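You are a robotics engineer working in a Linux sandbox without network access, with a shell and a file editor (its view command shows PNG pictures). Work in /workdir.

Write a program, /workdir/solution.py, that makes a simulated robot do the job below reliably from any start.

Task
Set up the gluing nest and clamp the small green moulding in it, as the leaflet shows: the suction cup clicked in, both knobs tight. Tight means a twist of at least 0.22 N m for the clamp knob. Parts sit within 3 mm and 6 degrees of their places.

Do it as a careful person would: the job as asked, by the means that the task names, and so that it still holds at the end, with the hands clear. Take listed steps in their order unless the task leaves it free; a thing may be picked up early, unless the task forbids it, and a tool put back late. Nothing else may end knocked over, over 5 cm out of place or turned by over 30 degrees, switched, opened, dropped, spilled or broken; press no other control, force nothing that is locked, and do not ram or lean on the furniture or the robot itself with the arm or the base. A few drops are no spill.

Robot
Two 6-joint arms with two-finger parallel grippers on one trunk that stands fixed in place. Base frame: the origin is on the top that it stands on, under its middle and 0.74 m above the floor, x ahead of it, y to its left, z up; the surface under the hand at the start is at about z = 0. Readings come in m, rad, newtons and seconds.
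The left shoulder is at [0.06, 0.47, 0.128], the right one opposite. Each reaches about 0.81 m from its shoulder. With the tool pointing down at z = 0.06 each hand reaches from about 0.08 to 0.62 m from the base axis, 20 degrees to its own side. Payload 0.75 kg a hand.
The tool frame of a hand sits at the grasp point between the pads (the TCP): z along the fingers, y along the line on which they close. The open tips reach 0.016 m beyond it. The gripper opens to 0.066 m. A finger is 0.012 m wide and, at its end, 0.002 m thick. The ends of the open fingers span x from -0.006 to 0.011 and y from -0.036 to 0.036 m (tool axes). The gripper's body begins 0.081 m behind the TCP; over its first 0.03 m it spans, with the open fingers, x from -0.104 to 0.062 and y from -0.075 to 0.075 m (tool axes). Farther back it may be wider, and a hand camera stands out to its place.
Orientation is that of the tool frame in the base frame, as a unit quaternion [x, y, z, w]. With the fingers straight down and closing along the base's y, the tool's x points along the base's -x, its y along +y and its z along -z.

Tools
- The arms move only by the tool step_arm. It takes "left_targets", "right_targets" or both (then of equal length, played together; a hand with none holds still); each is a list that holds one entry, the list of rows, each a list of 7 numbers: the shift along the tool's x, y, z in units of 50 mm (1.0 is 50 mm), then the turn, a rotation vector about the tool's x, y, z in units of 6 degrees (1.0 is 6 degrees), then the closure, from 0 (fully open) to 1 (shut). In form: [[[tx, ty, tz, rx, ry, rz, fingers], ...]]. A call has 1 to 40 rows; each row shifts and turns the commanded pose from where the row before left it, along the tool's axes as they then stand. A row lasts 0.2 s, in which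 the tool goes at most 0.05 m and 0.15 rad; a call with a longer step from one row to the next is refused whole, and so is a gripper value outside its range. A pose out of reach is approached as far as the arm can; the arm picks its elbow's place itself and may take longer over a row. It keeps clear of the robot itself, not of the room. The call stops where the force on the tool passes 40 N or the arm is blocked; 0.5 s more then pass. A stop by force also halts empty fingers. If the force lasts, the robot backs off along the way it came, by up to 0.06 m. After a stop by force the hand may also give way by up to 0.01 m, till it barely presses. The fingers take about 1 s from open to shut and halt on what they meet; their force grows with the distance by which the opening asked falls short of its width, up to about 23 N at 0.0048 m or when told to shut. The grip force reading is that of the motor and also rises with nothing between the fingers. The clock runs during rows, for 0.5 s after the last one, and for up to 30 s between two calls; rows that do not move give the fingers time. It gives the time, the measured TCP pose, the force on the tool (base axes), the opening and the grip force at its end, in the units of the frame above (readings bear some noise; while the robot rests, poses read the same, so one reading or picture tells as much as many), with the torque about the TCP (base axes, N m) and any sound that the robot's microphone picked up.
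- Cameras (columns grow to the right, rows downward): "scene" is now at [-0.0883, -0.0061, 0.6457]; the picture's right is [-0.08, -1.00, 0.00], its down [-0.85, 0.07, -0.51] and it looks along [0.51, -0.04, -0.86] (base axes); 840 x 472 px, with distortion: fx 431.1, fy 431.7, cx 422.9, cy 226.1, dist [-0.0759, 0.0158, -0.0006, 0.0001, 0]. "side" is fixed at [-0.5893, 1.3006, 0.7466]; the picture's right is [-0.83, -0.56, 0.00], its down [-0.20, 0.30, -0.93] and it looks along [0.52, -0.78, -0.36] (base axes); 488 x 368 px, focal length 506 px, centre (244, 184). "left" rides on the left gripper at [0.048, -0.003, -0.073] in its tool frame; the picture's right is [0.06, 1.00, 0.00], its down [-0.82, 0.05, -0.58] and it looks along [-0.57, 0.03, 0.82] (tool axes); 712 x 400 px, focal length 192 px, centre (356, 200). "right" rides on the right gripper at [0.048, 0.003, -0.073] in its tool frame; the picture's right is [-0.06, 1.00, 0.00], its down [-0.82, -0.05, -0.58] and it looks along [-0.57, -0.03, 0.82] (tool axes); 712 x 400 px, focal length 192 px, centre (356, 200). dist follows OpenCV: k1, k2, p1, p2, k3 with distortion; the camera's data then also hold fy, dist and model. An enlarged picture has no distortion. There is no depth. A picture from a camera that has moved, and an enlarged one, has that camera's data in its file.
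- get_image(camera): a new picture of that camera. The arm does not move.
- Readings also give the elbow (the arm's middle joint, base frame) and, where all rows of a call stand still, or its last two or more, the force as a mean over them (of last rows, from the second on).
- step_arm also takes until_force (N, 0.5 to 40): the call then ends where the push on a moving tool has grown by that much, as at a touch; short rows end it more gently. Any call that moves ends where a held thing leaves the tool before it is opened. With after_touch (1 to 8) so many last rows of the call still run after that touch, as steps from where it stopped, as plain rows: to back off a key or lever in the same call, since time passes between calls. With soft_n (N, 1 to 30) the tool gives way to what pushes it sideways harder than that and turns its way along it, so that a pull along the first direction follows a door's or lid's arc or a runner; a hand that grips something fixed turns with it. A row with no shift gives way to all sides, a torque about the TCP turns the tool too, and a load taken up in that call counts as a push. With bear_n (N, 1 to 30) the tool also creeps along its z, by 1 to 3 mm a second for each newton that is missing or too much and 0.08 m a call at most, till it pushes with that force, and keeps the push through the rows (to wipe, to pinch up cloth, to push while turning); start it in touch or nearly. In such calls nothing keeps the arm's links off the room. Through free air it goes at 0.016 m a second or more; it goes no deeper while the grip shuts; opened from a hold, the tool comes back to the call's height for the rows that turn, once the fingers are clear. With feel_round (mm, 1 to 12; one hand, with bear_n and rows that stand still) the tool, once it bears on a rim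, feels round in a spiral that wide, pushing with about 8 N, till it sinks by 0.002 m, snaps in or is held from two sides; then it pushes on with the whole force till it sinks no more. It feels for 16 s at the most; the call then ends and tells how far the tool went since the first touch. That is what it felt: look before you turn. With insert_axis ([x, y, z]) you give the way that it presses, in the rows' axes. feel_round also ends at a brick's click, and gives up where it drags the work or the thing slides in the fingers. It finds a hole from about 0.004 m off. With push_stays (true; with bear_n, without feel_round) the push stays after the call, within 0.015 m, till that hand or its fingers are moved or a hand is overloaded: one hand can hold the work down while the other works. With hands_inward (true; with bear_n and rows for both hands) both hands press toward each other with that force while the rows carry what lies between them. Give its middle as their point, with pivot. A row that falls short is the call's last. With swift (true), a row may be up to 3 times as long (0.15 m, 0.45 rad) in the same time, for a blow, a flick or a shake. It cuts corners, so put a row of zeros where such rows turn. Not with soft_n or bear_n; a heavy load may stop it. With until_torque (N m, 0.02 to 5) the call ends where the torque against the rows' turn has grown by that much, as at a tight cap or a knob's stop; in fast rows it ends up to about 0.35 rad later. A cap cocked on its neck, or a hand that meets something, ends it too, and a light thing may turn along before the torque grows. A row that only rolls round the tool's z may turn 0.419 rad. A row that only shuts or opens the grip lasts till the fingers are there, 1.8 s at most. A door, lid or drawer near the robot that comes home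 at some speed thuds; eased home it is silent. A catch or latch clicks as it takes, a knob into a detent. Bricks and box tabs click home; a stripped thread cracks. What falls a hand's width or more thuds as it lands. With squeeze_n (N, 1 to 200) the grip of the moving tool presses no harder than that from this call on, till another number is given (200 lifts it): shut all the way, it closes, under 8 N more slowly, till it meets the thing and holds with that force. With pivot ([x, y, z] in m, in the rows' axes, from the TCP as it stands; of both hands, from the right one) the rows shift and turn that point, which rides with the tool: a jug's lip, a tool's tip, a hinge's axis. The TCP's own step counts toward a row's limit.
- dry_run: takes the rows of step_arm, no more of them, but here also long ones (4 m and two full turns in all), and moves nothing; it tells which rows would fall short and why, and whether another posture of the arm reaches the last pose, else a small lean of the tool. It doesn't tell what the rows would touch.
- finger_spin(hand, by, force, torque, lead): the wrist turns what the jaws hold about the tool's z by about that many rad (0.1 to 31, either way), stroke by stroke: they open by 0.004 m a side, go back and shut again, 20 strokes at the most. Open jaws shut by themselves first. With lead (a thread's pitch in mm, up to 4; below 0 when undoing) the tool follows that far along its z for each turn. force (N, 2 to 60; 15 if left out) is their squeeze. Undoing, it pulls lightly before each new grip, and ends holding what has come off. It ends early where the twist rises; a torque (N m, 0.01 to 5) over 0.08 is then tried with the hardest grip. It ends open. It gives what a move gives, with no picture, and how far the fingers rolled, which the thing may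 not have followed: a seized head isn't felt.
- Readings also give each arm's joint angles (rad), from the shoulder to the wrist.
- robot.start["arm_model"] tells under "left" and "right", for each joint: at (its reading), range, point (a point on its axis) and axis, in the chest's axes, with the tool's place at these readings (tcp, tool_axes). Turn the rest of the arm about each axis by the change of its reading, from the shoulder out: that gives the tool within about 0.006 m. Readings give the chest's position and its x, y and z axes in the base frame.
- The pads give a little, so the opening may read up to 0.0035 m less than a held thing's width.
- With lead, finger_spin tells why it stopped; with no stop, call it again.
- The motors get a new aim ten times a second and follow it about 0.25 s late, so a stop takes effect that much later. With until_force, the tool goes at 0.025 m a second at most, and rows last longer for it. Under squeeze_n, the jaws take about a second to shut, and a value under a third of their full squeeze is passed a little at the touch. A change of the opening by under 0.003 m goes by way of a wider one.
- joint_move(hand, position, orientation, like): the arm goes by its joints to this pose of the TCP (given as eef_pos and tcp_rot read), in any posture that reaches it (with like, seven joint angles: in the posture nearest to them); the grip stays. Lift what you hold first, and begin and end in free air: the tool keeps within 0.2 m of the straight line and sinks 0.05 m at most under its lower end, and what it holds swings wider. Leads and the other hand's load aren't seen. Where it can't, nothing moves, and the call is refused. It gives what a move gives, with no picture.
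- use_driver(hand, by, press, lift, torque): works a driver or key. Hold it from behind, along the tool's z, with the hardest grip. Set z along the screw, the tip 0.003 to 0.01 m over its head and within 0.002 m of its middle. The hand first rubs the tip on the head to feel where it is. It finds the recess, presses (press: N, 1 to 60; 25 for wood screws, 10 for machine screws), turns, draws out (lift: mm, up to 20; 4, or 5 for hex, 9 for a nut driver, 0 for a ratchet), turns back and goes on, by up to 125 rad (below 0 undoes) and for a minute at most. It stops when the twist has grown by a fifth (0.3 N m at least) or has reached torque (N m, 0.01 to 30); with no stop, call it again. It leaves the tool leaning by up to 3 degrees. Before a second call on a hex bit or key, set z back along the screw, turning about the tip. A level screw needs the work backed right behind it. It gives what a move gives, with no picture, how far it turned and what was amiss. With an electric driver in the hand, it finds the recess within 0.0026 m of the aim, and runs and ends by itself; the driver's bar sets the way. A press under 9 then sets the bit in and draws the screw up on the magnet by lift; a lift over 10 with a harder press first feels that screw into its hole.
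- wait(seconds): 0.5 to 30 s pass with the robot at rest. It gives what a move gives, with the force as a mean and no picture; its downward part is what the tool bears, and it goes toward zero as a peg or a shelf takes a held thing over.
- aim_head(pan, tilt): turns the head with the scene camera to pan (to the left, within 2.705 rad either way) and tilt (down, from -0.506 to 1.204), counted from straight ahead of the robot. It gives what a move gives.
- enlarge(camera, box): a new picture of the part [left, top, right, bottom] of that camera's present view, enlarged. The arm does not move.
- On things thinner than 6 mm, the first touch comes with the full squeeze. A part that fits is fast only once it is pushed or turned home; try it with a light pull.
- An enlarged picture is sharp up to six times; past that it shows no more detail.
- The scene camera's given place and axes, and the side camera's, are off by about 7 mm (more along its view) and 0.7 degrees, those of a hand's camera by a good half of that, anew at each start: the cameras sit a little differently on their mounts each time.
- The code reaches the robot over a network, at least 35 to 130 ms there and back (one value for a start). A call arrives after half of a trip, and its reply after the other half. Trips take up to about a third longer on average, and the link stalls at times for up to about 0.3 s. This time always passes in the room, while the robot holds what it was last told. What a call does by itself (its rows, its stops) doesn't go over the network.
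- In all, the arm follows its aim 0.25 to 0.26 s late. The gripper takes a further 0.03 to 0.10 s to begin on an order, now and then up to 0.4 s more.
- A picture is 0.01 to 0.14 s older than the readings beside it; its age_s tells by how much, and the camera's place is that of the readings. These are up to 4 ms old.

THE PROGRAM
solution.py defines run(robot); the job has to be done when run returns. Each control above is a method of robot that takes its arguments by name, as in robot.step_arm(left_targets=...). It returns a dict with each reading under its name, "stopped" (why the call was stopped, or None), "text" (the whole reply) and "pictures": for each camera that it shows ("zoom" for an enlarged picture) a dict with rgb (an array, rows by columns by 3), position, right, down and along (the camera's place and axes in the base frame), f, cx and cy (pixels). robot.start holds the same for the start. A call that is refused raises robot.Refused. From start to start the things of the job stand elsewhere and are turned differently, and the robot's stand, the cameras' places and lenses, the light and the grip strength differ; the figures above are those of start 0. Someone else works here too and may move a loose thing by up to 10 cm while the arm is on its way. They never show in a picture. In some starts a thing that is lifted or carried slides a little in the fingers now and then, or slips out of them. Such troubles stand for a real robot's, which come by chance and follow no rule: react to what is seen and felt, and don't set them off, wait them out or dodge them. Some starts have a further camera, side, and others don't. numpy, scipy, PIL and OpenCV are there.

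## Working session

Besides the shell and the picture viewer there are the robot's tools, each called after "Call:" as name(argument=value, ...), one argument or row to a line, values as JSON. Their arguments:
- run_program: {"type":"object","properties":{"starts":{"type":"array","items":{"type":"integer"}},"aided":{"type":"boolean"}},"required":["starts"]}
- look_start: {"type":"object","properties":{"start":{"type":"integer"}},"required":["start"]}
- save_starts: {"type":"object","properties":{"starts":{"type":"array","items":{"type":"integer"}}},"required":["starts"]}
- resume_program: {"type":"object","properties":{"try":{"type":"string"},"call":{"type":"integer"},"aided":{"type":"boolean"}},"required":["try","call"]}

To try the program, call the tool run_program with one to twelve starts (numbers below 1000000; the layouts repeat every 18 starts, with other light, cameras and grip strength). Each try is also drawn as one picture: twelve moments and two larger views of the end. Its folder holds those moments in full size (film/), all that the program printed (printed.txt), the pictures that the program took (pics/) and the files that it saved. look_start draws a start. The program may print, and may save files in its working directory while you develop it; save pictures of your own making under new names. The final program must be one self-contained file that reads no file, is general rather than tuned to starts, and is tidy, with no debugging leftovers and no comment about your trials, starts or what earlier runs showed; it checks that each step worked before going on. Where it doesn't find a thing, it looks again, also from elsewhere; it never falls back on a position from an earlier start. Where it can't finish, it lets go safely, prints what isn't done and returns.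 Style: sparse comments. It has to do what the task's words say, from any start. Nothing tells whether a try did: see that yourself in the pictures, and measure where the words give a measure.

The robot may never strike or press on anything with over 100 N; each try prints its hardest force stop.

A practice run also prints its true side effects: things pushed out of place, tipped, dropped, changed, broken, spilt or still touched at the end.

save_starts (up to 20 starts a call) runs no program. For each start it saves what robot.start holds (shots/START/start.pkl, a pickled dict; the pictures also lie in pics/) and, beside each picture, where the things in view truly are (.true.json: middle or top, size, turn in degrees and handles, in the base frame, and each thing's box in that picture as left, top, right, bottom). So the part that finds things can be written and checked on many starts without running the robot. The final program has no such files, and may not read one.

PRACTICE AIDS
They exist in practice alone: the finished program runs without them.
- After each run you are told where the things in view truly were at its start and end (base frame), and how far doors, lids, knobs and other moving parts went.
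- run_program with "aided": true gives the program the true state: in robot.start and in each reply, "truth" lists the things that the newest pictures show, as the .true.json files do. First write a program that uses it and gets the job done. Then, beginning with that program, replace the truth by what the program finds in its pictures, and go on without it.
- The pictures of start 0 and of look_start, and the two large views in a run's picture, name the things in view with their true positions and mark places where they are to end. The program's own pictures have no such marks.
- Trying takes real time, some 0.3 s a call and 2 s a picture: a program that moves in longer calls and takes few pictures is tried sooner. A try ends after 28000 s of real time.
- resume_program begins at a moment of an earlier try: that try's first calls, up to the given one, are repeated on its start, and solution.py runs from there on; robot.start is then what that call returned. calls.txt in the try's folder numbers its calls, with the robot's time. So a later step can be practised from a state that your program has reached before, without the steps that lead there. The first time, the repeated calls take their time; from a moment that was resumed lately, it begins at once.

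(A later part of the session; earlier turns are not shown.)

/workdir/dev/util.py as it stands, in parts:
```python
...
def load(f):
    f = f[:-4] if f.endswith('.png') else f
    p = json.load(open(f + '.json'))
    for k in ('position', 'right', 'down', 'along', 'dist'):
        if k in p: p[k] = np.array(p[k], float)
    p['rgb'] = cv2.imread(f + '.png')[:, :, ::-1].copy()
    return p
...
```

```bash
cd /workdir; cat runs/008_start0/say.txt
```

```text
   1.9 c1 p0 jump [  4.23 -14.54   2.9   -3.38  -2.72   4.6 ]
   3.8 c2 p0 jump [ -2.58 -20.42   2.73  -1.98  -6.05  -2.6 ]
   4.9 c5 p2 plate 0.92 [296.09   6.64  19.06  12.94 -12.88  -8.55]
   4.9 c6 p3 nest pin share 0.50 [2.76 0.07 0.17]
   4.9 c7 p4 nest pin share 0.86 [2.52 0.25 0.13]
   4.9 c8 p5 nest pin share 0.86 [2.69 0.22 0.29]
   4.9 c9 p6 rest block share 0.76 [ 1.87 -0.06  0.46]
   4.9 c10 p7 rest block share 0.79 [1.29 0.18 0.37]
   4.9 c11 p8 suction cup share 0.99 [ 2.11 -0.45 -0.12]
   4.9 c12 p9 tips True
  12.7 c14 p10 cal left True doubt 25.21 moved [-0.65 -3.3  -1.73]
  18.4 c16 p11 cal left True doubt 4.41 moved [-1.47  0.35  1.54]
  22.9 c18 p12 cal left True doubt 1.02 moved [-0.14  0.01  0.58]
  27.4 c20 p13 cal left True doubt 0.72 moved [ 0.09  0.18 -0.45]
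  30.7 c22 p14 cal left True doubt 0.58 moved [-0.07 -0.07  0.01]
  36.2 c24 p15 cal left True doubt 0.52 moved [-0.   -0.01  0.05]
  40.8 c26 p16 cal left True doubt 0.45 moved [ 0.06 -0.07 -0.03]
  40.8 c26 p16 errors [-1.93  0.99 -0.38  0.22 -0.36  0.47  0.12  0.14  0.02 -1.65 -1.14 -0.2
 -0.83 -1.43  0.85  0.32 -0.18 -0.12]
  40.8 c27 p17 tips True
  51.8 c30 p18 cal right True doubt 24.97 moved [-0.81  3.46 -0.45]
  58.9 c32 p19 cal right True doubt 4.45 moved [ 2.38  0.66 -0.36]
  64.8 c34 p20 cal right True doubt 0.98 moved [0.01 0.11 0.04]
  70.9 c36 p21 cal right True doubt 0.74 moved [ 0.06 -0.25 -0.31]
  76.4 c38 p22 cal right True doubt 0.57 moved [-0.15 -0.07 -0.19]
  80.1 c40 p23 cal right True doubt 0.53 moved [-0.08  0.16  0.21]
  83.9 c42 p24 cal right True doubt 0.46 moved [-0.02  0.14  0.06]
  83.9 c42 p24 errors [-1.27  0.83 -0.41  0.05  0.16  0.53  0.13  0.01 -0.16 -1.75 -0.76  3.14
  0.27  1.85 -4.05  0.04 -0.1   0.05]
  83.9 c42 p24 PLAN suction cup left 0.02 tilt 0.00 width 26.00 42.00 42.00 secs 0.17
  91.6 c45 p25 sight suction cup 0.94 44 0.61 0.40 z -0.26
  95.1 c47 p25   above [ 0.62 -0.5   2.51]
 103.1 c53 p25   at [ 0.37 -0.67  8.26]
 104.9 c54 p25   width 24.40 of 26.00 [ 0.43 -0.11  6.12]
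 107.0 c55 p25   width 24.40
 107.0 c56 p26   in hand 1.00 49 [-0.42  0.36 -0.29  0.46  0.46  0.  ] sd [0.12 0.12 0.17 0.21 0.17 2.98]
 111.2 c57 p26   width 24.40
 111.2 c58 p27   plate True [0.01 0.04 0.01]
 111.2 c59 p28   in hand 1.00 49 [ 0.06 -0.02  0.02 -0.04  0.07  0.  ] sd [0.12 0.13 0.17 0.21 0.17 2.98]
 112.9 c60 p28   hover want 20.00 is [-0.03  0.61 16.26] ang [0.24 0.16 0.  ] F [ 2.7 -6.8  0.6] w 24.40
 120.6 c66 p28   hover want 15.00 is [-0.08  2.02 14.24] ang [ 0.41  0.01 -0.02] F [ 0.4 -0.4  0.8] w 24.40
 123.2 c67 p28   seat want -2.00 is [ 0.72 -1.41  1.96] ang [-0.17 -0.02  0.14] F [ 2.2 -1.   1.3] w 24.40
 124.3 c68 p28    TEXT step_arm heard: snap
 124.3 c68 p28   push want 0.00 is [ 0.58 -0.89 -0.61] ang [-0.19  0.    0.17] F [ 0.   1.2 11.8] w 24.40
 125.4 c69 p28   push want 1000.00 is [ 0.33 -0.89 -0.71] ang [-0.18  0.03  0.16] F [-0.7  2.2 15.8] w 24.40
 126.6 c70 p28   push want 2000.00 is [ 0.48 -1.18 -0.79] ang [-0.45 -0.1   0.16] F [-0.8  5.3 19.7] w 24.40
 127.7 c71 p28   push want 3000.00 is [ 0.68 -1.62 -1.85] ang [-0.71 -0.23  0.15] F [-3.   6.7 18.4] w 24.10
 128.9 c72 p28   push want 4000.00 is [ 1.42 -2.6  -4.08] ang [-0.99 -0.42  0.13] F [-2.4  7.4 18.5] w 23.50
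 130.0 c73 p28   relax want 0.00 is [ 1.4  -2.38 -4.12] ang [-0.9  -0.39  0.02] F [-2.5  4.3  4.1] w 23.20
 132.0 c74 p28   open want 0.00 is [ 1.19 -2.44 -4.2 ] ang [-0.93 -0.3   0.07] F [-0.5  0.8 -0.7] w 42.30
 135.6 c77 p29   check 0.98 48 [-0.23  0.27 -0.65  0.1   0.26 -0.  ]
 135.6 c77 p29 PLAN rest block right 0.45 tilt 0.00 width 40.00 56.00 56.00 secs 0.55
 144.1 c80 p30 sight rest block 0.88 133 0.97 0.26 z 0.46
 147.6 c82 p30   above [ 0.48 -0.51  3.54]
 151.6 c85 p30   at [ 0.61 -0.96  4.36]
 153.6 c86 p30   width 39.40 of 40.00 [ 2.47 -1.85  7.52]
 155.7 c87 p30   width 39.40
 155.7 c88 p31   in hand 0.88 129 [-0.03 -1.72  0.52  0.1  -0.01 -0.2 ] sd [0.1  0.07 0.12 0.12 0.21 0.16]
 162.4 c89 p31   width 39.40
 162.4 c90 p32   plate True [ 0.1  -0.07  0.04]
 162.4 c91 p33   in hand 0.85 123 [ 0.   -0.16  0.15  0.51 -0.1   0.21] sd [0.11 0.08 0.13 0.14 0.22 0.17]
 164.6 c92 p33   hover want 20.00 is [-1.39 -1.16 11.47] ang [-0.44  0.16  0.2 ] F [ 2.5  4.5 -1. ] w 39.40
 172.9 c98 p33   hover want 15.00 is [-0.37  0.39 15.83] ang [0.06 0.   0.14] F [2.6 3.2 0.8] w 39.40
 175.4 c99 p33   seat want -2.00 is [0.46 0.36 3.44] ang [ 0.42 -0.24 -0.13] F [-0.3 -0.5  1.4] w 39.40
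 177.0 c100 p33   open want 0.00 is [ 1.06 -0.35  1.42] ang [ 0.13 -0.36 -0.11] F [-3.1 -5.2 -0.5] w 56.30
 180.7 c103 p34   check 0.88 133 [-0.35 -0.04  0.17 -0.12 -0.47 -0.17]
 180.7 c103 p34 PLAN rest block right 0.32 tilt 0.00 width 40.00 56.00 56.00 secs 0.19
 187.0 c105 p35 sight rest block 0.89 136 0.45 0.11 z 0.61
 190.5 c107 p35   above [0.41 0.01 3.57]
 198.6 c113 p35   at [ 0.42 -1.74  3.16]
 200.5 c114 p35   width 39.40 of 40.00 [ 0.15 -1.65  5.68]
 202.7 c115 p35   width 39.40
 202.7 c116 p36   in hand 0.87 131 [-0.23  0.2  -0.04  0.2   0.1   0.11] sd [0.09 0.06 0.12 0.12 0.19 0.16]
 208.3 c117 p36   width 39.40
 208.3 c118 p37   plate True [-0.03 -0.04 -0.02]
 208.3 c119 p38   in hand 0.86 129 [-0.08 -0.11  0.17  0.7  -0.14  0.31] sd [0.09 0.07 0.12 0.13 0.2  0.16]
 210.7 c120 p38   hover want 20.00 is [-0.15 -0.13 19.35] ang [ 0.02  0.09 -0.12] F [0.9 0.8 1.5] w 39.40
 217.3 c125 p38   hover want 15.00 is [-0.31 -0.28 14.19] ang [-0.16 -0.    0.08] F [ 2.6  4.4 -0.7] w 39.40
 220.2 c126 p38   seat want -2.00 is [ 0.12 -0.11  0.45] ang [-0.02  0.05  0.05] F [-1.1 -0.7  8.7] w 39.40
 222.6 c127 p38   open want 0.00 is [-0.04 -0.35  0.79] ang [-0.13  0.11  0.06] F [-0.8 -2.3 -0.4] w 56.30
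 225.9 c130 p39   check 0.84 127 [-0.32 -0.16  0.14 -0.16  0.45  0.22]
 225.9 c130 p39 PLAN nest pin left 0.38 tilt 10.00 width 14.30 30.30 30.30 secs 0.77
 234.9 c133 p40 sight nest pin 0.89 129 1.88 0.23 z 1.64
 238.2 c135 p40   above [0.89 2.62 3.39]
 239.6 c136 p40   at [ 0.6  -0.28  4.22]
 241.5 c137 p40   width 13.30 of 14.30 [ 1.13 -1.59  7.2 ]
 243.7 c138 p40   width 13.30
 243.7 c139 p41   in hand 0.99 122 [-0.27 -0.65  0.33 -0.42 -0.51  0.08] sd [0.09 0.07 0.22 0.09 0.23 2.84]
 248.7 c140 p41   width 13.30
 248.7 c141 p42   plate True [-0.04 -0.13  0.04]
 248.7 c142 p43   in hand 0.94 116 [ 0.09 -0.03 -0.1  -0.   -0.11  0.  ] sd [0.09 0.07 0.22 0.09 0.24 2.86]
 250.5 c143 p43   hover want 22.00 is [-0.11  0.13 19.63] ang [0.26 0.08 0.05] F [-0.5  2.3  0.3] w 13.30
 257.2 c148 p43   hover want 17.00 is [-0.09  0.19 17.29] ang [-0.   -0.15 -0.13] F [ 3.1 -7.8 -0.5] w 13.30
 260.4 c149 p43   seat want -2.00 is [ 0.86 -0.08  2.35] ang [-0.02 -0.1  -0.15] F [ 1.1 -1.9  0.9] w 13.30
 261.9 c150 p43   open want 0.00 is [-0.16 -0.28  1.26] ang [-0.16  0.18  0.11] F [ 0.3 -1.7  0.9] w 30.20
 265.2 c153 p44   check 0.85 122 [ 0.11  0.03  0.05  0.03 -0.69 -0.  ]
 265.2 c153 p44 PLAN nest pin left 0.06 tilt 0.00 width 14.30 30.30 30.30 secs 0.38
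 268.9 c155 p45 sight nest pin 0.94 137 1.22 0.14 z 1.16
 272.0 c157 p45   above [0.16 0.25 4.19]
 278.7 c162 p45   at [ 0.48 -0.48  1.51]
 280.7 c163 p45   width 13.30 of 14.30 [ 0.72 -0.58  3.69]
 282.8 c164 p45   width 13.30
 282.8 c165 p46   in hand 0.96 110 [-1.07 -0.31 -0.29 -0.51 -0.62  0.  ] sd [0.08 0.07 0.26 0.1  0.19 2.98]
 286.8 c166 p46   width 13.30
 286.8 c167 p47   plate True [ 0.01 -0.   -0.02]
 286.8 c168 p48   in hand 0.92 106 [-0.01 -0.03  0.12  0.06  0.05  0.  ] sd [0.08 0.08 0.26 0.11 0.19 2.98]
 289.3 c169 p48   hover want 22.00 is [ 0.61  0.41 13.69] ang [0.95 0.26 0.18] F [ 0.4 -2.2  1.5] w 13.30
 297.2 c175 p48   hover want 17.00 is [ 0.05  1.29 16.  ] ang [ 0.29  0.02 -0.05] F [-3.1  7.5 -2.1] w 13.30
 300.4 c176 p48   seat want -2.00 is [-0.84  0.3   0.21] ang [ 0.29 -0.02 -0.17] F [ 0.3 -0.4  5.9] w 13.30
 302.8 c177 p48   open want 0.00 is [-0.56  0.35  0.22] ang [ 0.27  0.   -0.12] F [-0.7  0.4 -0.4] w 30.20
 306.1 c180 p49   check 0.91 134 [-0.07 -0.33  0.34 -0.04 -0.41 -0.  ]
 306.1 c180 p49 PLAN nest pin left 1.05 tilt -20.00 width 14.30 30.30 30.30 secs 0.19
 316.5 c183 p50 sight nest pin 0.93 138 1.75 0.53 z 1.61
 320.0 c185 p50   above [ 3.56  4.2  21.98]
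 328.2 c191 p50   at [1.97 0.54 3.47]
 330.0 c192 p50   width 13.30 of 14.30 [ 1.56 -0.99  9.1 ]
 332.1 c193 p50   width 13.30
 332.1 c194 p51   in hand 0.95 109 [ 0.97  1.51 -0.45 -0.21 -0.39 -0.08] sd [0.07 0.1  0.29 0.12 0.12 2.57]
 347.1 c196 p51   width 13.30
 347.1 c197 p52   plate True [0.1  0.04 0.08]
 347.1 c198 p53   in hand 0.88 101 [ 0.03 -0.03  0.16  0.03 -0.02  0.01] sd [0.07 0.1  0.29 0.12 0.12 2.56]
 348.8 c199 p53   hover want 22.00 is [ 0.03 -0.07 21.17] ang [ 0.09 -0.06 -0.16] F [ 1.4 -1.1  0.5] w 13.30
 356.7 c205 p53   hover want 17.00 is [-0.98  1.65 15.28] ang [0.39 0.22 0.2 ] F [-0.5  1.8 -0.6] w 13.30
 359.7 c206 p53   seat want -2.00 is [ 0.4  -0.33  0.26] ang [-0.04 -0.41 -0.43] F [-2.6  0.8  9.6] w 13.30
 362.1 c207 p53   open want 0.00 is [0.33 0.31 0.49] ang [ 0.12 -0.4  -0.37] F [-0.2  2.3 -0.9] w 30.20
 366.0 c210 p54   check 0.88 130 [-0.09  0.23 -0.13 -0.12 -0.09 -0.  ]
```

View /workdir/runs/008_start0/film.png

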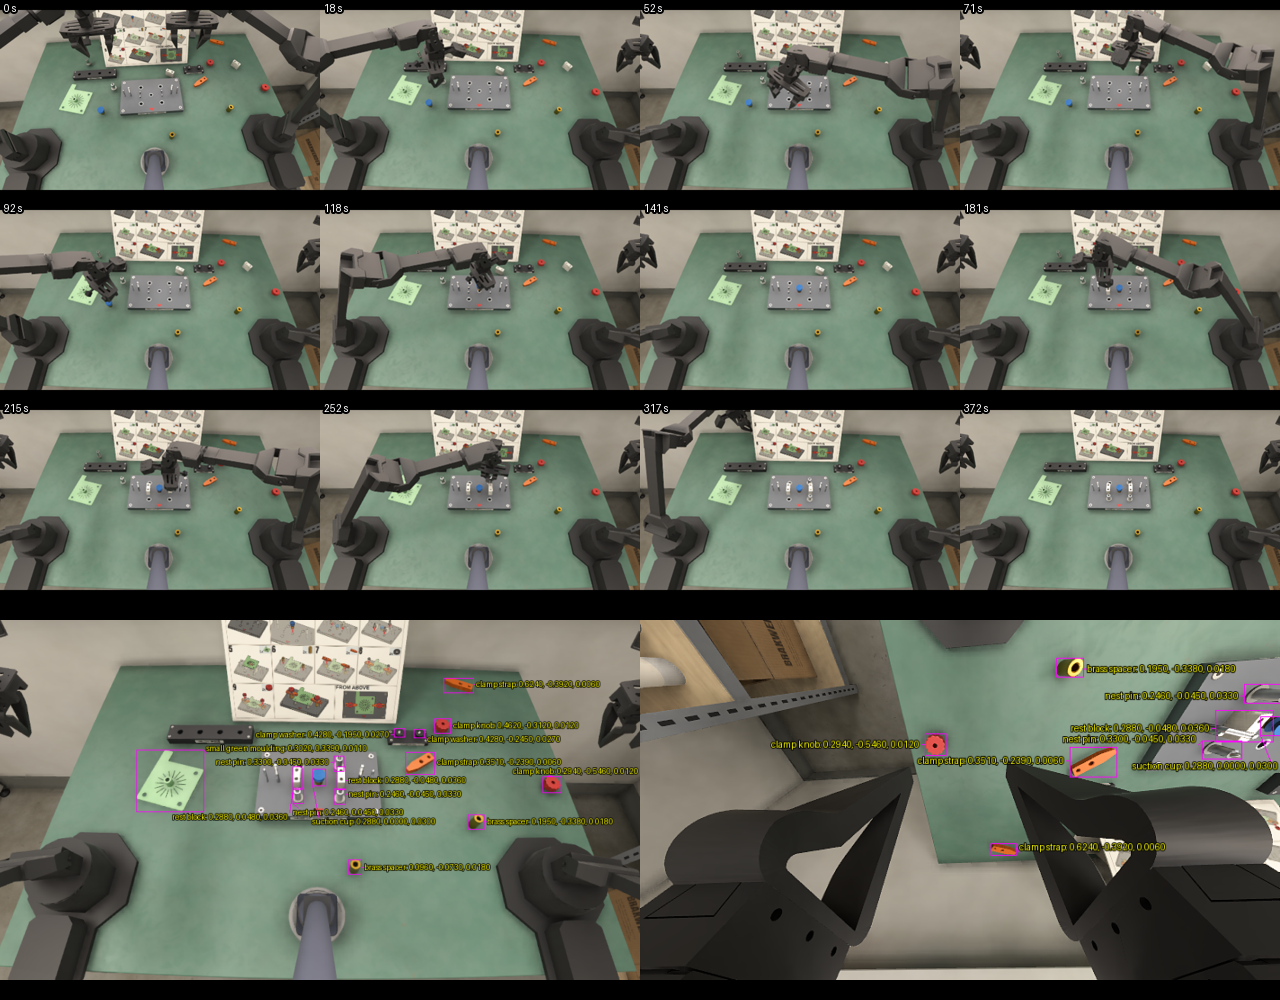

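```bash
cd /workdir/dev; cat > b5.py <<'EOF'
import pickle, numpy as np, sys
np.set_printoptions(precision=1, suppress=True, linewidth=220, formatter={'float': lambda x: '%6.1f' % x})
L = pickle.load(open(sys.argv[1] + '/log.pkl', 'rb')); a, b = int(sys.argv[2]), int(sys.argv[3])
for e in L:
    if e['tag'] == 'run' and a <= e['call'] <= b:
        print('%3d' % e['call'], e['a'][0][0], 'n%2d' % e['n'], 'want', np.clip((e['at'] - e['start']) * 1e3, -99, 99), 'err', (e['q'] - e['at']) * 1e3, 'e', (e['cmd'] - e['q']) * 1e3, 'play', e['play'][1:3] * 1e3)
EOF
python3 b5.py ../runs/008_start0 43 125
```

```text
 43 r n15 want [ -99.0  -99.0   82.4   99.0   99.0  -99.0] err [   5.3  -17.7    6.6    3.1   -3.4    3.4] e [  -9.2  -12.7   -3.3    2.6    5.6   -6.5] play [  15.0    8.0]
 44 l n14 want [ -99.0   99.0   99.0   -3.0  -99.0  -99.0] err [   5.0   19.7   -4.4   -1.8   -4.3    2.0] e [  -8.6   -4.5    5.9    2.2   -2.4  -11.8] play [  15.0    8.0]
 46 l n 4 want [  -6.0   11.2   45.8    4.3  -74.5   -3.6] err [  -3.1    1.4   -3.8    3.7    7.2   -5.4] e [  -5.5   -5.9    9.7    3.4   -9.6   -6.3] play [  15.0    8.0]
 47 l n 5 want [   2.7   33.4   32.9   -4.0  -71.0    5.7] err [  -3.1   -0.2    2.3    2.8   -2.0   -5.7] e [   2.6   -5.7    7.4   -2.1   -7.6    6.4] play [  15.0    8.0]
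 48 l n 3 want [   2.8   25.5   15.1   -3.1  -40.7    5.9] err [   0.4   -1.3    3.9   -0.3   -7.9   10.1] e [   2.2   -4.4    3.5   -1.9    0.3   -3.8] play [  15.0    8.0]
 49 l n 3 want [  -0.4    1.3   -3.9    0.0    7.9  -10.1] err [  -2.3    2.3    0.5   -3.4   -0.8   -9.9] e [  -2.3   -6.7  -13.0    1.5    9.2   -4.3] play [  15.0    8.2]
 50 l n 3 want [   2.3   -2.3   -0.5    3.7    0.8    9.9] err [   1.9   -2.7   -4.3   -0.5    6.3   -0.9] e [   1.2  -34.0   -8.7    6.5    2.9    1.1] play [  14.2    8.2]
 51 l n 3 want [  -1.9    2.7    4.3    0.5   -6.3    0.9] err [   1.1   -1.0    2.1    3.1   -3.9    3.1] e [  -4.2   -4.6    5.5    3.4   -1.7   -2.1] play [  14.5    7.5]
 52 l n 3 want [  -1.1    1.0   -2.1   -3.1    3.9   -3.1] err [  -2.2   -0.3    2.3   -0.6   -3.2    1.1] e [  -1.9   -4.3  -11.8   -0.7    7.6   -8.2] play [  14.5    8.2]
 53 l n 3 want [   2.2    0.0   -2.3    0.6    3.2   -1.1] err [  -0.1    1.6    1.1   -0.5   -1.0   -7.9] e [   3.1   -5.9  -12.9    4.2    8.6   -0.3] play [  14.5    8.2]
 55 l n 6 want [   1.0  -77.7  -64.0    0.4   99.0    0.0] err [   0.9   -6.5    7.3    0.5   -0.5    2.0] e [   2.5  -28.1  -18.3   -0.2    7.5   -2.3] play [  14.5    8.2]
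 57 l n15 want [ -99.0   99.0  -99.0    9.0   99.0   99.0] err [  -0.3   13.9   -8.4   -1.9    6.9   -0.8] e [  -2.2  -13.0    6.5    1.7   -7.5   -1.5] play [  14.5    8.2]
 60 l n 3 want [   0.5   -8.8   26.4    1.2  -31.4    0.0] err [   0.7    5.7    2.6   -0.7   -3.2    1.0] e [   2.1  -47.7    4.0    2.4   -4.2   -2.5] play [  16.2    8.2]
 61 l n 3 want [  -0.8   -1.6    7.2    0.7  -10.6   -1.0] err [   0.8    1.0   -6.2   -0.7    9.0    1.0] e [  -3.3  -48.7   10.2    3.1  -13.2   -3.5] play [  16.2    8.2]
 62 l n 1 want [  -0.8   -1.0    6.2    0.7   -9.0   -1.0] err [   0.1   -0.2   -1.3    3.0   -1.7   -0.0] e [  -3.3  -48.5   11.5    0.1  -11.5   -3.5] play [  16.2    8.2]
 63 l n 3 want [   0.0    0.0    1.3   -3.0    1.7    0.0] err [  -1.7   -0.5    4.7   -2.3    1.7   -2.0] e [  -1.6  -48.0    6.8   -2.3   -5.2   -1.5] play [  16.2    8.2]
 64 l n 3 want [   1.7    0.7   -4.7    2.3   -1.7    2.0] err [   1.4   -0.9    3.6   -1.2  -10.3    1.0] e [   2.0  -14.6  -13.3    2.3   -1.9    3.2] play [  16.5    9.3]
 65 l n 3 want [  -1.4    0.9   -3.6    1.2   10.3   -1.0] err [   1.4   -0.4   -2.0   -1.2   -2.1    1.0] e [  -3.6  -14.2  -11.3    3.5    2.6   -2.9] play [  16.5    9.3]
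 66 l n 3 want [  -1.4    0.4    2.0    1.2    2.1   -1.0] err [   0.2   -0.5    3.5    3.0    3.4   -0.0] e [  -3.8  -13.7    3.8    0.5   -0.8   -2.8] play [  16.5    8.2]
 67 l n 9 want [  -0.4   16.1   26.6   -2.7  -49.1    0.0] err [   0.5   -0.3  -13.1   -1.3   10.6   -2.0] e [  -4.3  -13.5   16.9   -2.3  -15.1   -0.8] play [  16.5    8.2]
 75 l n 5 want [   0.0  -11.7  -20.2    0.0   31.9    0.0] err [   0.1   11.9   -0.6    0.0    2.2    0.0] e [  -0.5  -29.3   -6.4    1.6   -2.6   -2.0] play [  16.5    8.2]
 76 l n 5 want [  -0.4  -35.5  -99.0    2.4   99.0    0.8] err [   1.2   19.6    5.5   -1.1   -4.8    0.2] e [  -4.2  -48.9  -11.9    4.7    2.2    0.7] play [  16.5    8.2]
 78 l n20 want [  99.0  -99.0   99.0   -5.0   99.0   99.0] err [ -12.6  -29.1    0.5    5.5   -0.4   -5.5] e [  13.4  -19.8    4.0   -4.9    2.7    6.2] play [  16.5    8.2]
 79 r n12 want [  99.0   99.0  -99.0   -4.9  -99.0   99.0] err [  -5.0   12.4   -5.9   -5.6    7.6    0.7] e [   0.8    4.9  -13.5    0.2  -10.0   -0.2] play [  15.0    8.0]
 81 r n 4 want [   3.5   19.9   33.5   10.2  -67.4   -6.2] err [  -0.4    4.9   -2.1    3.9    1.1   -2.8] e [   1.2    0.1    4.6    0.9  -11.1   -4.3] play [  15.0    8.6]
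 82 r n 5 want [   0.0   24.8   27.0   -3.8  -55.7    2.6] err [  -0.1   -0.0    2.1    3.7   -3.6   -2.6] e [   1.3    0.1    2.6   -5.2   -7.5    3.6] play [  15.0    8.6]
 83 r n 3 want [   0.5   21.4   12.6   -3.7  -32.5    2.5] err [   1.0   -1.3    2.9   -3.5   -0.5    2.5] e [   0.4    1.3   -0.3   -1.7   -7.0    1.1] play [  15.0    8.6]
 84 r n 3 want [  -1.0    1.3   -2.9    3.5    0.5   -2.5] err [  -0.7    2.5   -3.9    3.6   -0.2   -4.5] e [  -3.9   -1.1  -13.6   -0.6    1.2   -1.3] play [  15.0    7.5]
 85 r n 3 want [   0.7   -2.5    3.9   -3.6    0.0    4.5] err [  -0.7    2.0    0.8    3.6    0.0   -4.5] e [   1.4  -33.1    0.4   -6.7    1.2    7.4] play [  15.6    7.2]
 87 r n 6 want [   0.0  -67.1  -54.2    0.0   99.0    0.5] err [   1.7    1.5   -5.9   -4.1   -0.9    6.5] e [  -0.9  -33.2  -13.8   -0.8    2.5    0.9] play [  15.6    5.4]
 89 r n27 want [  99.0   99.0  -99.0   -7.6   99.0  -99.0] err [  -3.0   13.6  -26.2   -0.7   17.3   -3.3] e [   2.1  -15.7   12.4   -0.1  -23.0   -2.6] play [  15.6    5.4]
 92 r n 5 want [   0.0   -6.4   38.8    7.9  -31.8   -2.2] err [   2.0    2.5   23.7   -0.6  -18.2   -1.8] e [   0.1  -49.4   -0.5    5.1   -4.8   -0.8] play [  16.4    2.4]
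 93 r n 4 want [  -1.6   -2.2   -7.7    0.6    1.8    1.8] err [  -1.0   -0.4   -2.4    2.5    9.3    2.2] e [  -3.9  -49.0   -2.9    2.6   -6.0    3.8] play [  16.4    2.4]
 94 r n 3 want [   1.0    0.4    2.4   -2.5   -9.3   -2.2] err [  -1.2   -1.2    6.8   -0.5   -6.0   -1.8] e [   1.7  -15.0   -4.9   -1.9   -2.6    0.1] play [  16.7    2.4]
 95 r n 3 want [   1.2    1.2   -6.8    0.5    6.0    1.8] err [   0.9   -0.9    6.8   -0.5   -6.2    0.2] e [   0.8  -14.1  -16.5    3.3    6.0    4.3] play [  16.7    4.4]
 96 r n 3 want [  -0.9    0.9   -6.8    0.5    6.2    0.0] err [  -0.9   -0.4    3.1   -0.4   -2.2    2.0] e [  -3.4  -13.7  -19.6    3.7    8.2    2.3] play [  16.7    4.4]
 97 r n 3 want [   0.9    0.4   -3.1    0.4    2.2   -2.2] err [  -1.1    0.0   -6.6    0.5    5.0    0.2] e [   2.3  -13.7  -13.0    3.2    3.2   -2.2] play [  16.7    4.4]
 98 r n 3 want [   1.1    0.0    6.6   -0.5   -5.0    0.0] err [   0.7   -0.3   -2.3    0.4    1.6   -2.0] e [   1.6  -13.5   -1.9   -2.2   -4.5   -0.2] play [  16.7    5.1]
 99 r n 9 want [  -0.4    5.1   49.8   -0.4  -53.9    1.7] err [  -0.5  -11.0    2.7   -0.9   -0.1    2.3] e [  -3.2   -2.4   -4.6   -1.3   -4.4    2.0] play [  16.7    5.1]
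101 r n 5 want [   0.0   -3.6  -33.2    0.0   36.8    0.0] err [  -0.8    5.0   -3.2    4.4    0.4    0.0] e [  -2.6  -44.5  -11.6   -1.8    2.1    2.0] play [  18.2    4.1]
102 r n 6 want [   1.0   13.5  -99.0    0.0   99.0   -2.0] err [   0.2    4.2  -13.8   -0.3    6.1   -2.0] e [   2.5  -12.2    2.2   -1.5   -3.9   -0.6] play [  17.0    4.1]
104 r n24 want [ -99.0  -99.0   99.0   -0.9  -99.0   99.0] err [   4.1   -0.6    9.1   -3.0   -4.4    1.0] e [  -6.7  -45.6    1.4    1.5   -6.4    1.8] play [  17.0    4.1]
106 r n 4 want [  -4.5   20.4   24.1    2.7  -47.5    0.0] err [  -2.5   -5.8   -3.3    6.2   -0.1    0.0] e [  -4.2   -5.9    4.7    0.5   -6.3    1.8] play [  18.7    4.1]
107 r n 5 want [   2.4   24.6   32.3   -6.3  -47.8    0.0] err [  -0.7   -0.5    0.9    1.5    0.9    2.0] e [   1.6   -5.4    3.8   -3.5   -7.2   -0.2] play [  18.7    4.1]
108 r n 3 want [   0.4   14.6   15.9   -1.6  -31.8   -1.8] err [  -0.4   -6.7    9.7    1.6   -5.0   -4.2] e [   2.0    1.4   -5.8   -5.0   -2.2    0.6] play [  18.7    4.1]
109 r n 3 want [   0.6    6.7   -9.7   -1.6    5.0    4.2] err [  -0.6    1.2    3.3    1.5    0.1   -4.2] e [   2.7    0.2  -17.4   -6.6    4.5    6.9] play [  18.7    5.1]
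110 r n 3 want [   0.6   -1.2   -3.3   -1.5    0.0    4.2] err [   2.7    1.0   -9.2   -4.7    8.7    1.8] e [  -0.0  -38.2   -8.2   -1.9   -4.2    5.1] play [  19.0    5.1]
111 r n 3 want [  -2.7   -1.0    9.2    4.7   -8.8   -1.8] err [   0.3    0.6   -2.6   -0.8   -3.4    1.8] e [  -5.9  -38.8    4.7    2.3   -7.6   -1.4] play [  19.0    5.9]
112 r n 3 want [   0.0   -0.6    2.6    0.8    3.4   -1.8] err [  -0.0   -1.0    7.2   -0.9   -6.9    1.8] e [  -5.8  -37.8   -2.5    3.2    4.1   -3.2] play [  19.0    5.9]
113 r n 3 want [   0.0    1.0   -7.2    0.9    6.9   -1.8] err [  -0.8    2.0    2.5    2.6   -3.0   -0.2] e [  -5.0   -1.8  -16.9    0.6    7.1   -3.0] play [  18.4    6.7]
115 r n 6 want [   0.0  -42.4  -63.3    0.0   99.0    0.0] err [   0.1    3.6    9.7    0.1   -7.8   -2.0] e [  -4.9  -46.2  -19.0    0.6    8.0   -1.0] play [  19.5    6.7]
117 r n22 want [  99.0  -99.0   99.0   -4.7  -51.9  -99.0] err [  -1.4   -4.4   -6.8   -3.4    2.9   -0.4] e [   2.2   -2.8    1.1    0.1   -3.8   -0.6] play [  19.5    6.7]
120 r n 6 want [  -2.8   18.2   10.8   13.1  -12.4  -11.9] err [  -0.7    0.4    1.6    1.7   -1.6    0.9] e [  -2.9   -3.2   -0.5    0.8   -2.2   -1.5] play [  19.5    6.7]
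121 r n 2 want [   0.6    5.0    6.7   -1.7  -12.1   -1.0] err [   1.1    0.7   -1.3    0.6   -1.7   -0.0] e [   1.3   -3.9    0.8   -2.2   -0.5   -1.5] play [  19.5    6.7]
122 r n 3 want [  -1.1   -0.7    1.3   -0.6    1.7    0.0] err [   1.5   -0.3    2.0   -1.2    5.1    0.0] e [  -4.8  -42.6   -1.2   -1.0    5.1   -1.5] play [  19.4    6.7]
123 r n 3 want [  -1.5    0.0   -2.0    1.2   -5.1    0.0] err [   1.2   -0.1   -6.3    0.6    0.7    1.0] e [  -6.0  -42.4   -8.2    1.1   -3.2   -2.5] play [  19.4    4.8]
124 r n 3 want [  -1.2    0.5    6.3   -0.6   -0.7   -1.0] err [  -0.5    1.3   -5.1   -1.2    0.1   -0.0] e [  -5.6   -5.0    6.5   -0.0   -3.4   -2.5] play [  19.0    6.3]
125 r n 3 want [   0.5   -1.3    5.1    1.2    0.0    0.0] err [   1.0    1.4    0.4   -1.5    0.4    0.0] e [  -1.0  -44.4    6.1    3.8   -3.8   -2.5] play [  19.4    6.3]
```

```bash
cd /workdir; ls -la . src dev runs; wc -l src/*.py dev/x1.py; cat dev/mk.sh
```

```text
.:
total 104
drwxr-xr-x  9 agent agent  4096 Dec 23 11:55 .
drwxr-xr-x 22 root  root   4096 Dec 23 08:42 ..
drwxr-xr-x  2 agent agent  4096 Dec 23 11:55 __pycache__
drwxr-xr-x  2 agent agent  4096 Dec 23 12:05 dev
-rw-r--r--  1 agent agent   629 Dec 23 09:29 listtruth.py
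drwxr-xr-x  2 agent agent  4096 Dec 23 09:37 pics
drwxr-xr-x 12 agent agent  4096 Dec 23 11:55 runs
drwxr-xr-x 38 agent agent  4096 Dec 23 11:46 shots
-rw-r--r--  1 agent agent 59078 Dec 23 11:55 solution.py
drwxr-xr-x  2 agent agent  4096 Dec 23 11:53 src
drwxr-xr-x  3 agent agent  4096 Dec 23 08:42 start0

dev:
total 276
drwxr-xr-x 2 agent agent  4096 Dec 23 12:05 .
drwxr-xr-x 9 agent agent  4096 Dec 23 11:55 ..
-rw-r--r-- 1 agent agent  1914 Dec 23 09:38 a1.py
-rw-r--r-- 1 agent agent   665 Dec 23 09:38 a2.py
-rw-r--r-- 1 agent agent   937 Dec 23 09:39 a3.py
-rw-r--r-- 1 agent agent   525 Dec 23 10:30 a4.py
-rw-r--r-- 1 agent agent  1031 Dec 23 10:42 a5.py
-rw-r--r-- 1 agent agent  1182 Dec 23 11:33 a6.py
-rw-r--r-- 1 agent agent  2329 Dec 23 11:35 a7.py
-rw-r--r-- 1 agent agent  1046 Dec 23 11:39 a8.py
-rw-r--r-- 1 agent agent  1939 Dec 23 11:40 a9.py
-rw-r--r-- 1 agent agent  2752 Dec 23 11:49 b1.py
-rw-r--r-- 1 agent agent   618 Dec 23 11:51 b2.py
-rw-r--r-- 1 agent agent  1662 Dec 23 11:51 b3.py
-rw-r--r-- 1 agent agent   888 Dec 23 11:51 b4.py
-rw-r--r-- 1 agent agent   513 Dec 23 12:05 b5.py
-rw-r--r-- 1 agent agent  2204 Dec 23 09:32 base0.py
-rw-r--r-- 1 agent agent 95837 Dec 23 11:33 cal.pkl
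-rw-r--r-- 1 agent agent   725 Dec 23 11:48 core.py
-rw-r--r-- 1 agent agent  1318 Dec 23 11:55 devlog.py
-rw-r--r-- 1 agent agent  1829 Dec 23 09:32 e1.py
-rw-r--r-- 1 agent agent  2615 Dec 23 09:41 e2.py
-rw-r--r-- 1 agent agent  2593 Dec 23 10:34 e3.py
-rw-r--r-- 1 agent agent  2293 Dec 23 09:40 g1.py
-rw-r--r-- 1 agent agent  3244 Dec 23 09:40 g2.py
-rw-r--r-- 1 agent agent  2300 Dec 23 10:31 g3.py
-rw-r--r-- 1 agent agent  2001 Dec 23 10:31 g4.py
-rw-r--r-- 1 agent agent  7484 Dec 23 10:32 g5.py
-rw-r--r-- 1 agent agent  1593 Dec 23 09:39 kin0.py
-rwxr-xr-x 1 agent agent   154 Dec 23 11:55 mk.sh
-rw-r--r-- 1 agent agent 12352 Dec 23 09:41 plate_fit.pkl
-rw-r--r-- 1 agent agent 11479 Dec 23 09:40 plate_init.pkl
-rw-r--r-- 1 agent agent    17 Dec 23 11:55 todo.py
-rw-r--r-- 1 agent agent  1580 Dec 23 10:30 util.py
-rw-r--r-- 1 agent agent 12074 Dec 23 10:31 v0.py
-rw-r--r-- 1 agent agent 12050 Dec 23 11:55 x1.py

runs:
total 48
drwxr-xr-x 12 agent agent 4096 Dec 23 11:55 .
drwxr-xr-x  9 agent agent 4096 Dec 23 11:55 ..
drwxr-xr-x  3 agent agent 4096 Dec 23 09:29 002_start1
drwxr-xr-x  4 agent agent 4096 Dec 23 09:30 003_start3
drwxr-xr-x  4 agent agent 4096 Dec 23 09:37 004_start0
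drwxr-xr-x  4 agent agent 4096 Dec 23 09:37 004_start3
drwxr-xr-x  4 agent agent 4096 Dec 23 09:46 005_start0
drwxr-xr-x  4 agent agent 4096 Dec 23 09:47 005_start3
drwxr-xr-x  4 agent agent 4096 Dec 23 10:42 006_start0
drwxr-xr-x  4 agent agent 4096 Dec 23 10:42 006_start1
drwxr-xr-x  4 agent agent 4096 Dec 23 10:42 006_start9
drwxr-xr-x  4 agent agent 4096 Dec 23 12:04 008_start0

src:
total 64
drwxr-xr-x 2 agent agent  4096 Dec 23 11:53 .
drwxr-xr-x 9 agent agent  4096 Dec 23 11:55 ..
-rw-r--r-- 1 agent agent  2156 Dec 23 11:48 a_geom.py
-rw-r--r-- 1 agent agent  6322 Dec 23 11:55 b_shape.py
-rw-r--r-- 1 agent agent  7337 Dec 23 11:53 c_vision.py
-rw-r--r-- 1 agent agent  6576 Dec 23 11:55 d_models.py
-rw-r--r-- 1 agent agent 10953 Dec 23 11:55 e_arm.py
-rw-r--r-- 1 agent agent  4851 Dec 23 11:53 f_parts.py
-rw-r--r-- 1 agent agent  7498 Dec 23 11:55 g_plan.py
   98 src/a_geom.py
  126 src/b_shape.py
  144 src/c_vision.py
  147 src/d_models.py
  222 src/e_arm.py
  100 src/f_parts.py
  151 src/g_plan.py
  204 dev/x1.py
 1192 total
#!/bin/bash
# mk.sh extra files...: development build
cd /workdir; cat src/[a-y]_*.py dev/devlog.py "$@" > solution.py; python3 -m py_compile solution.py
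```

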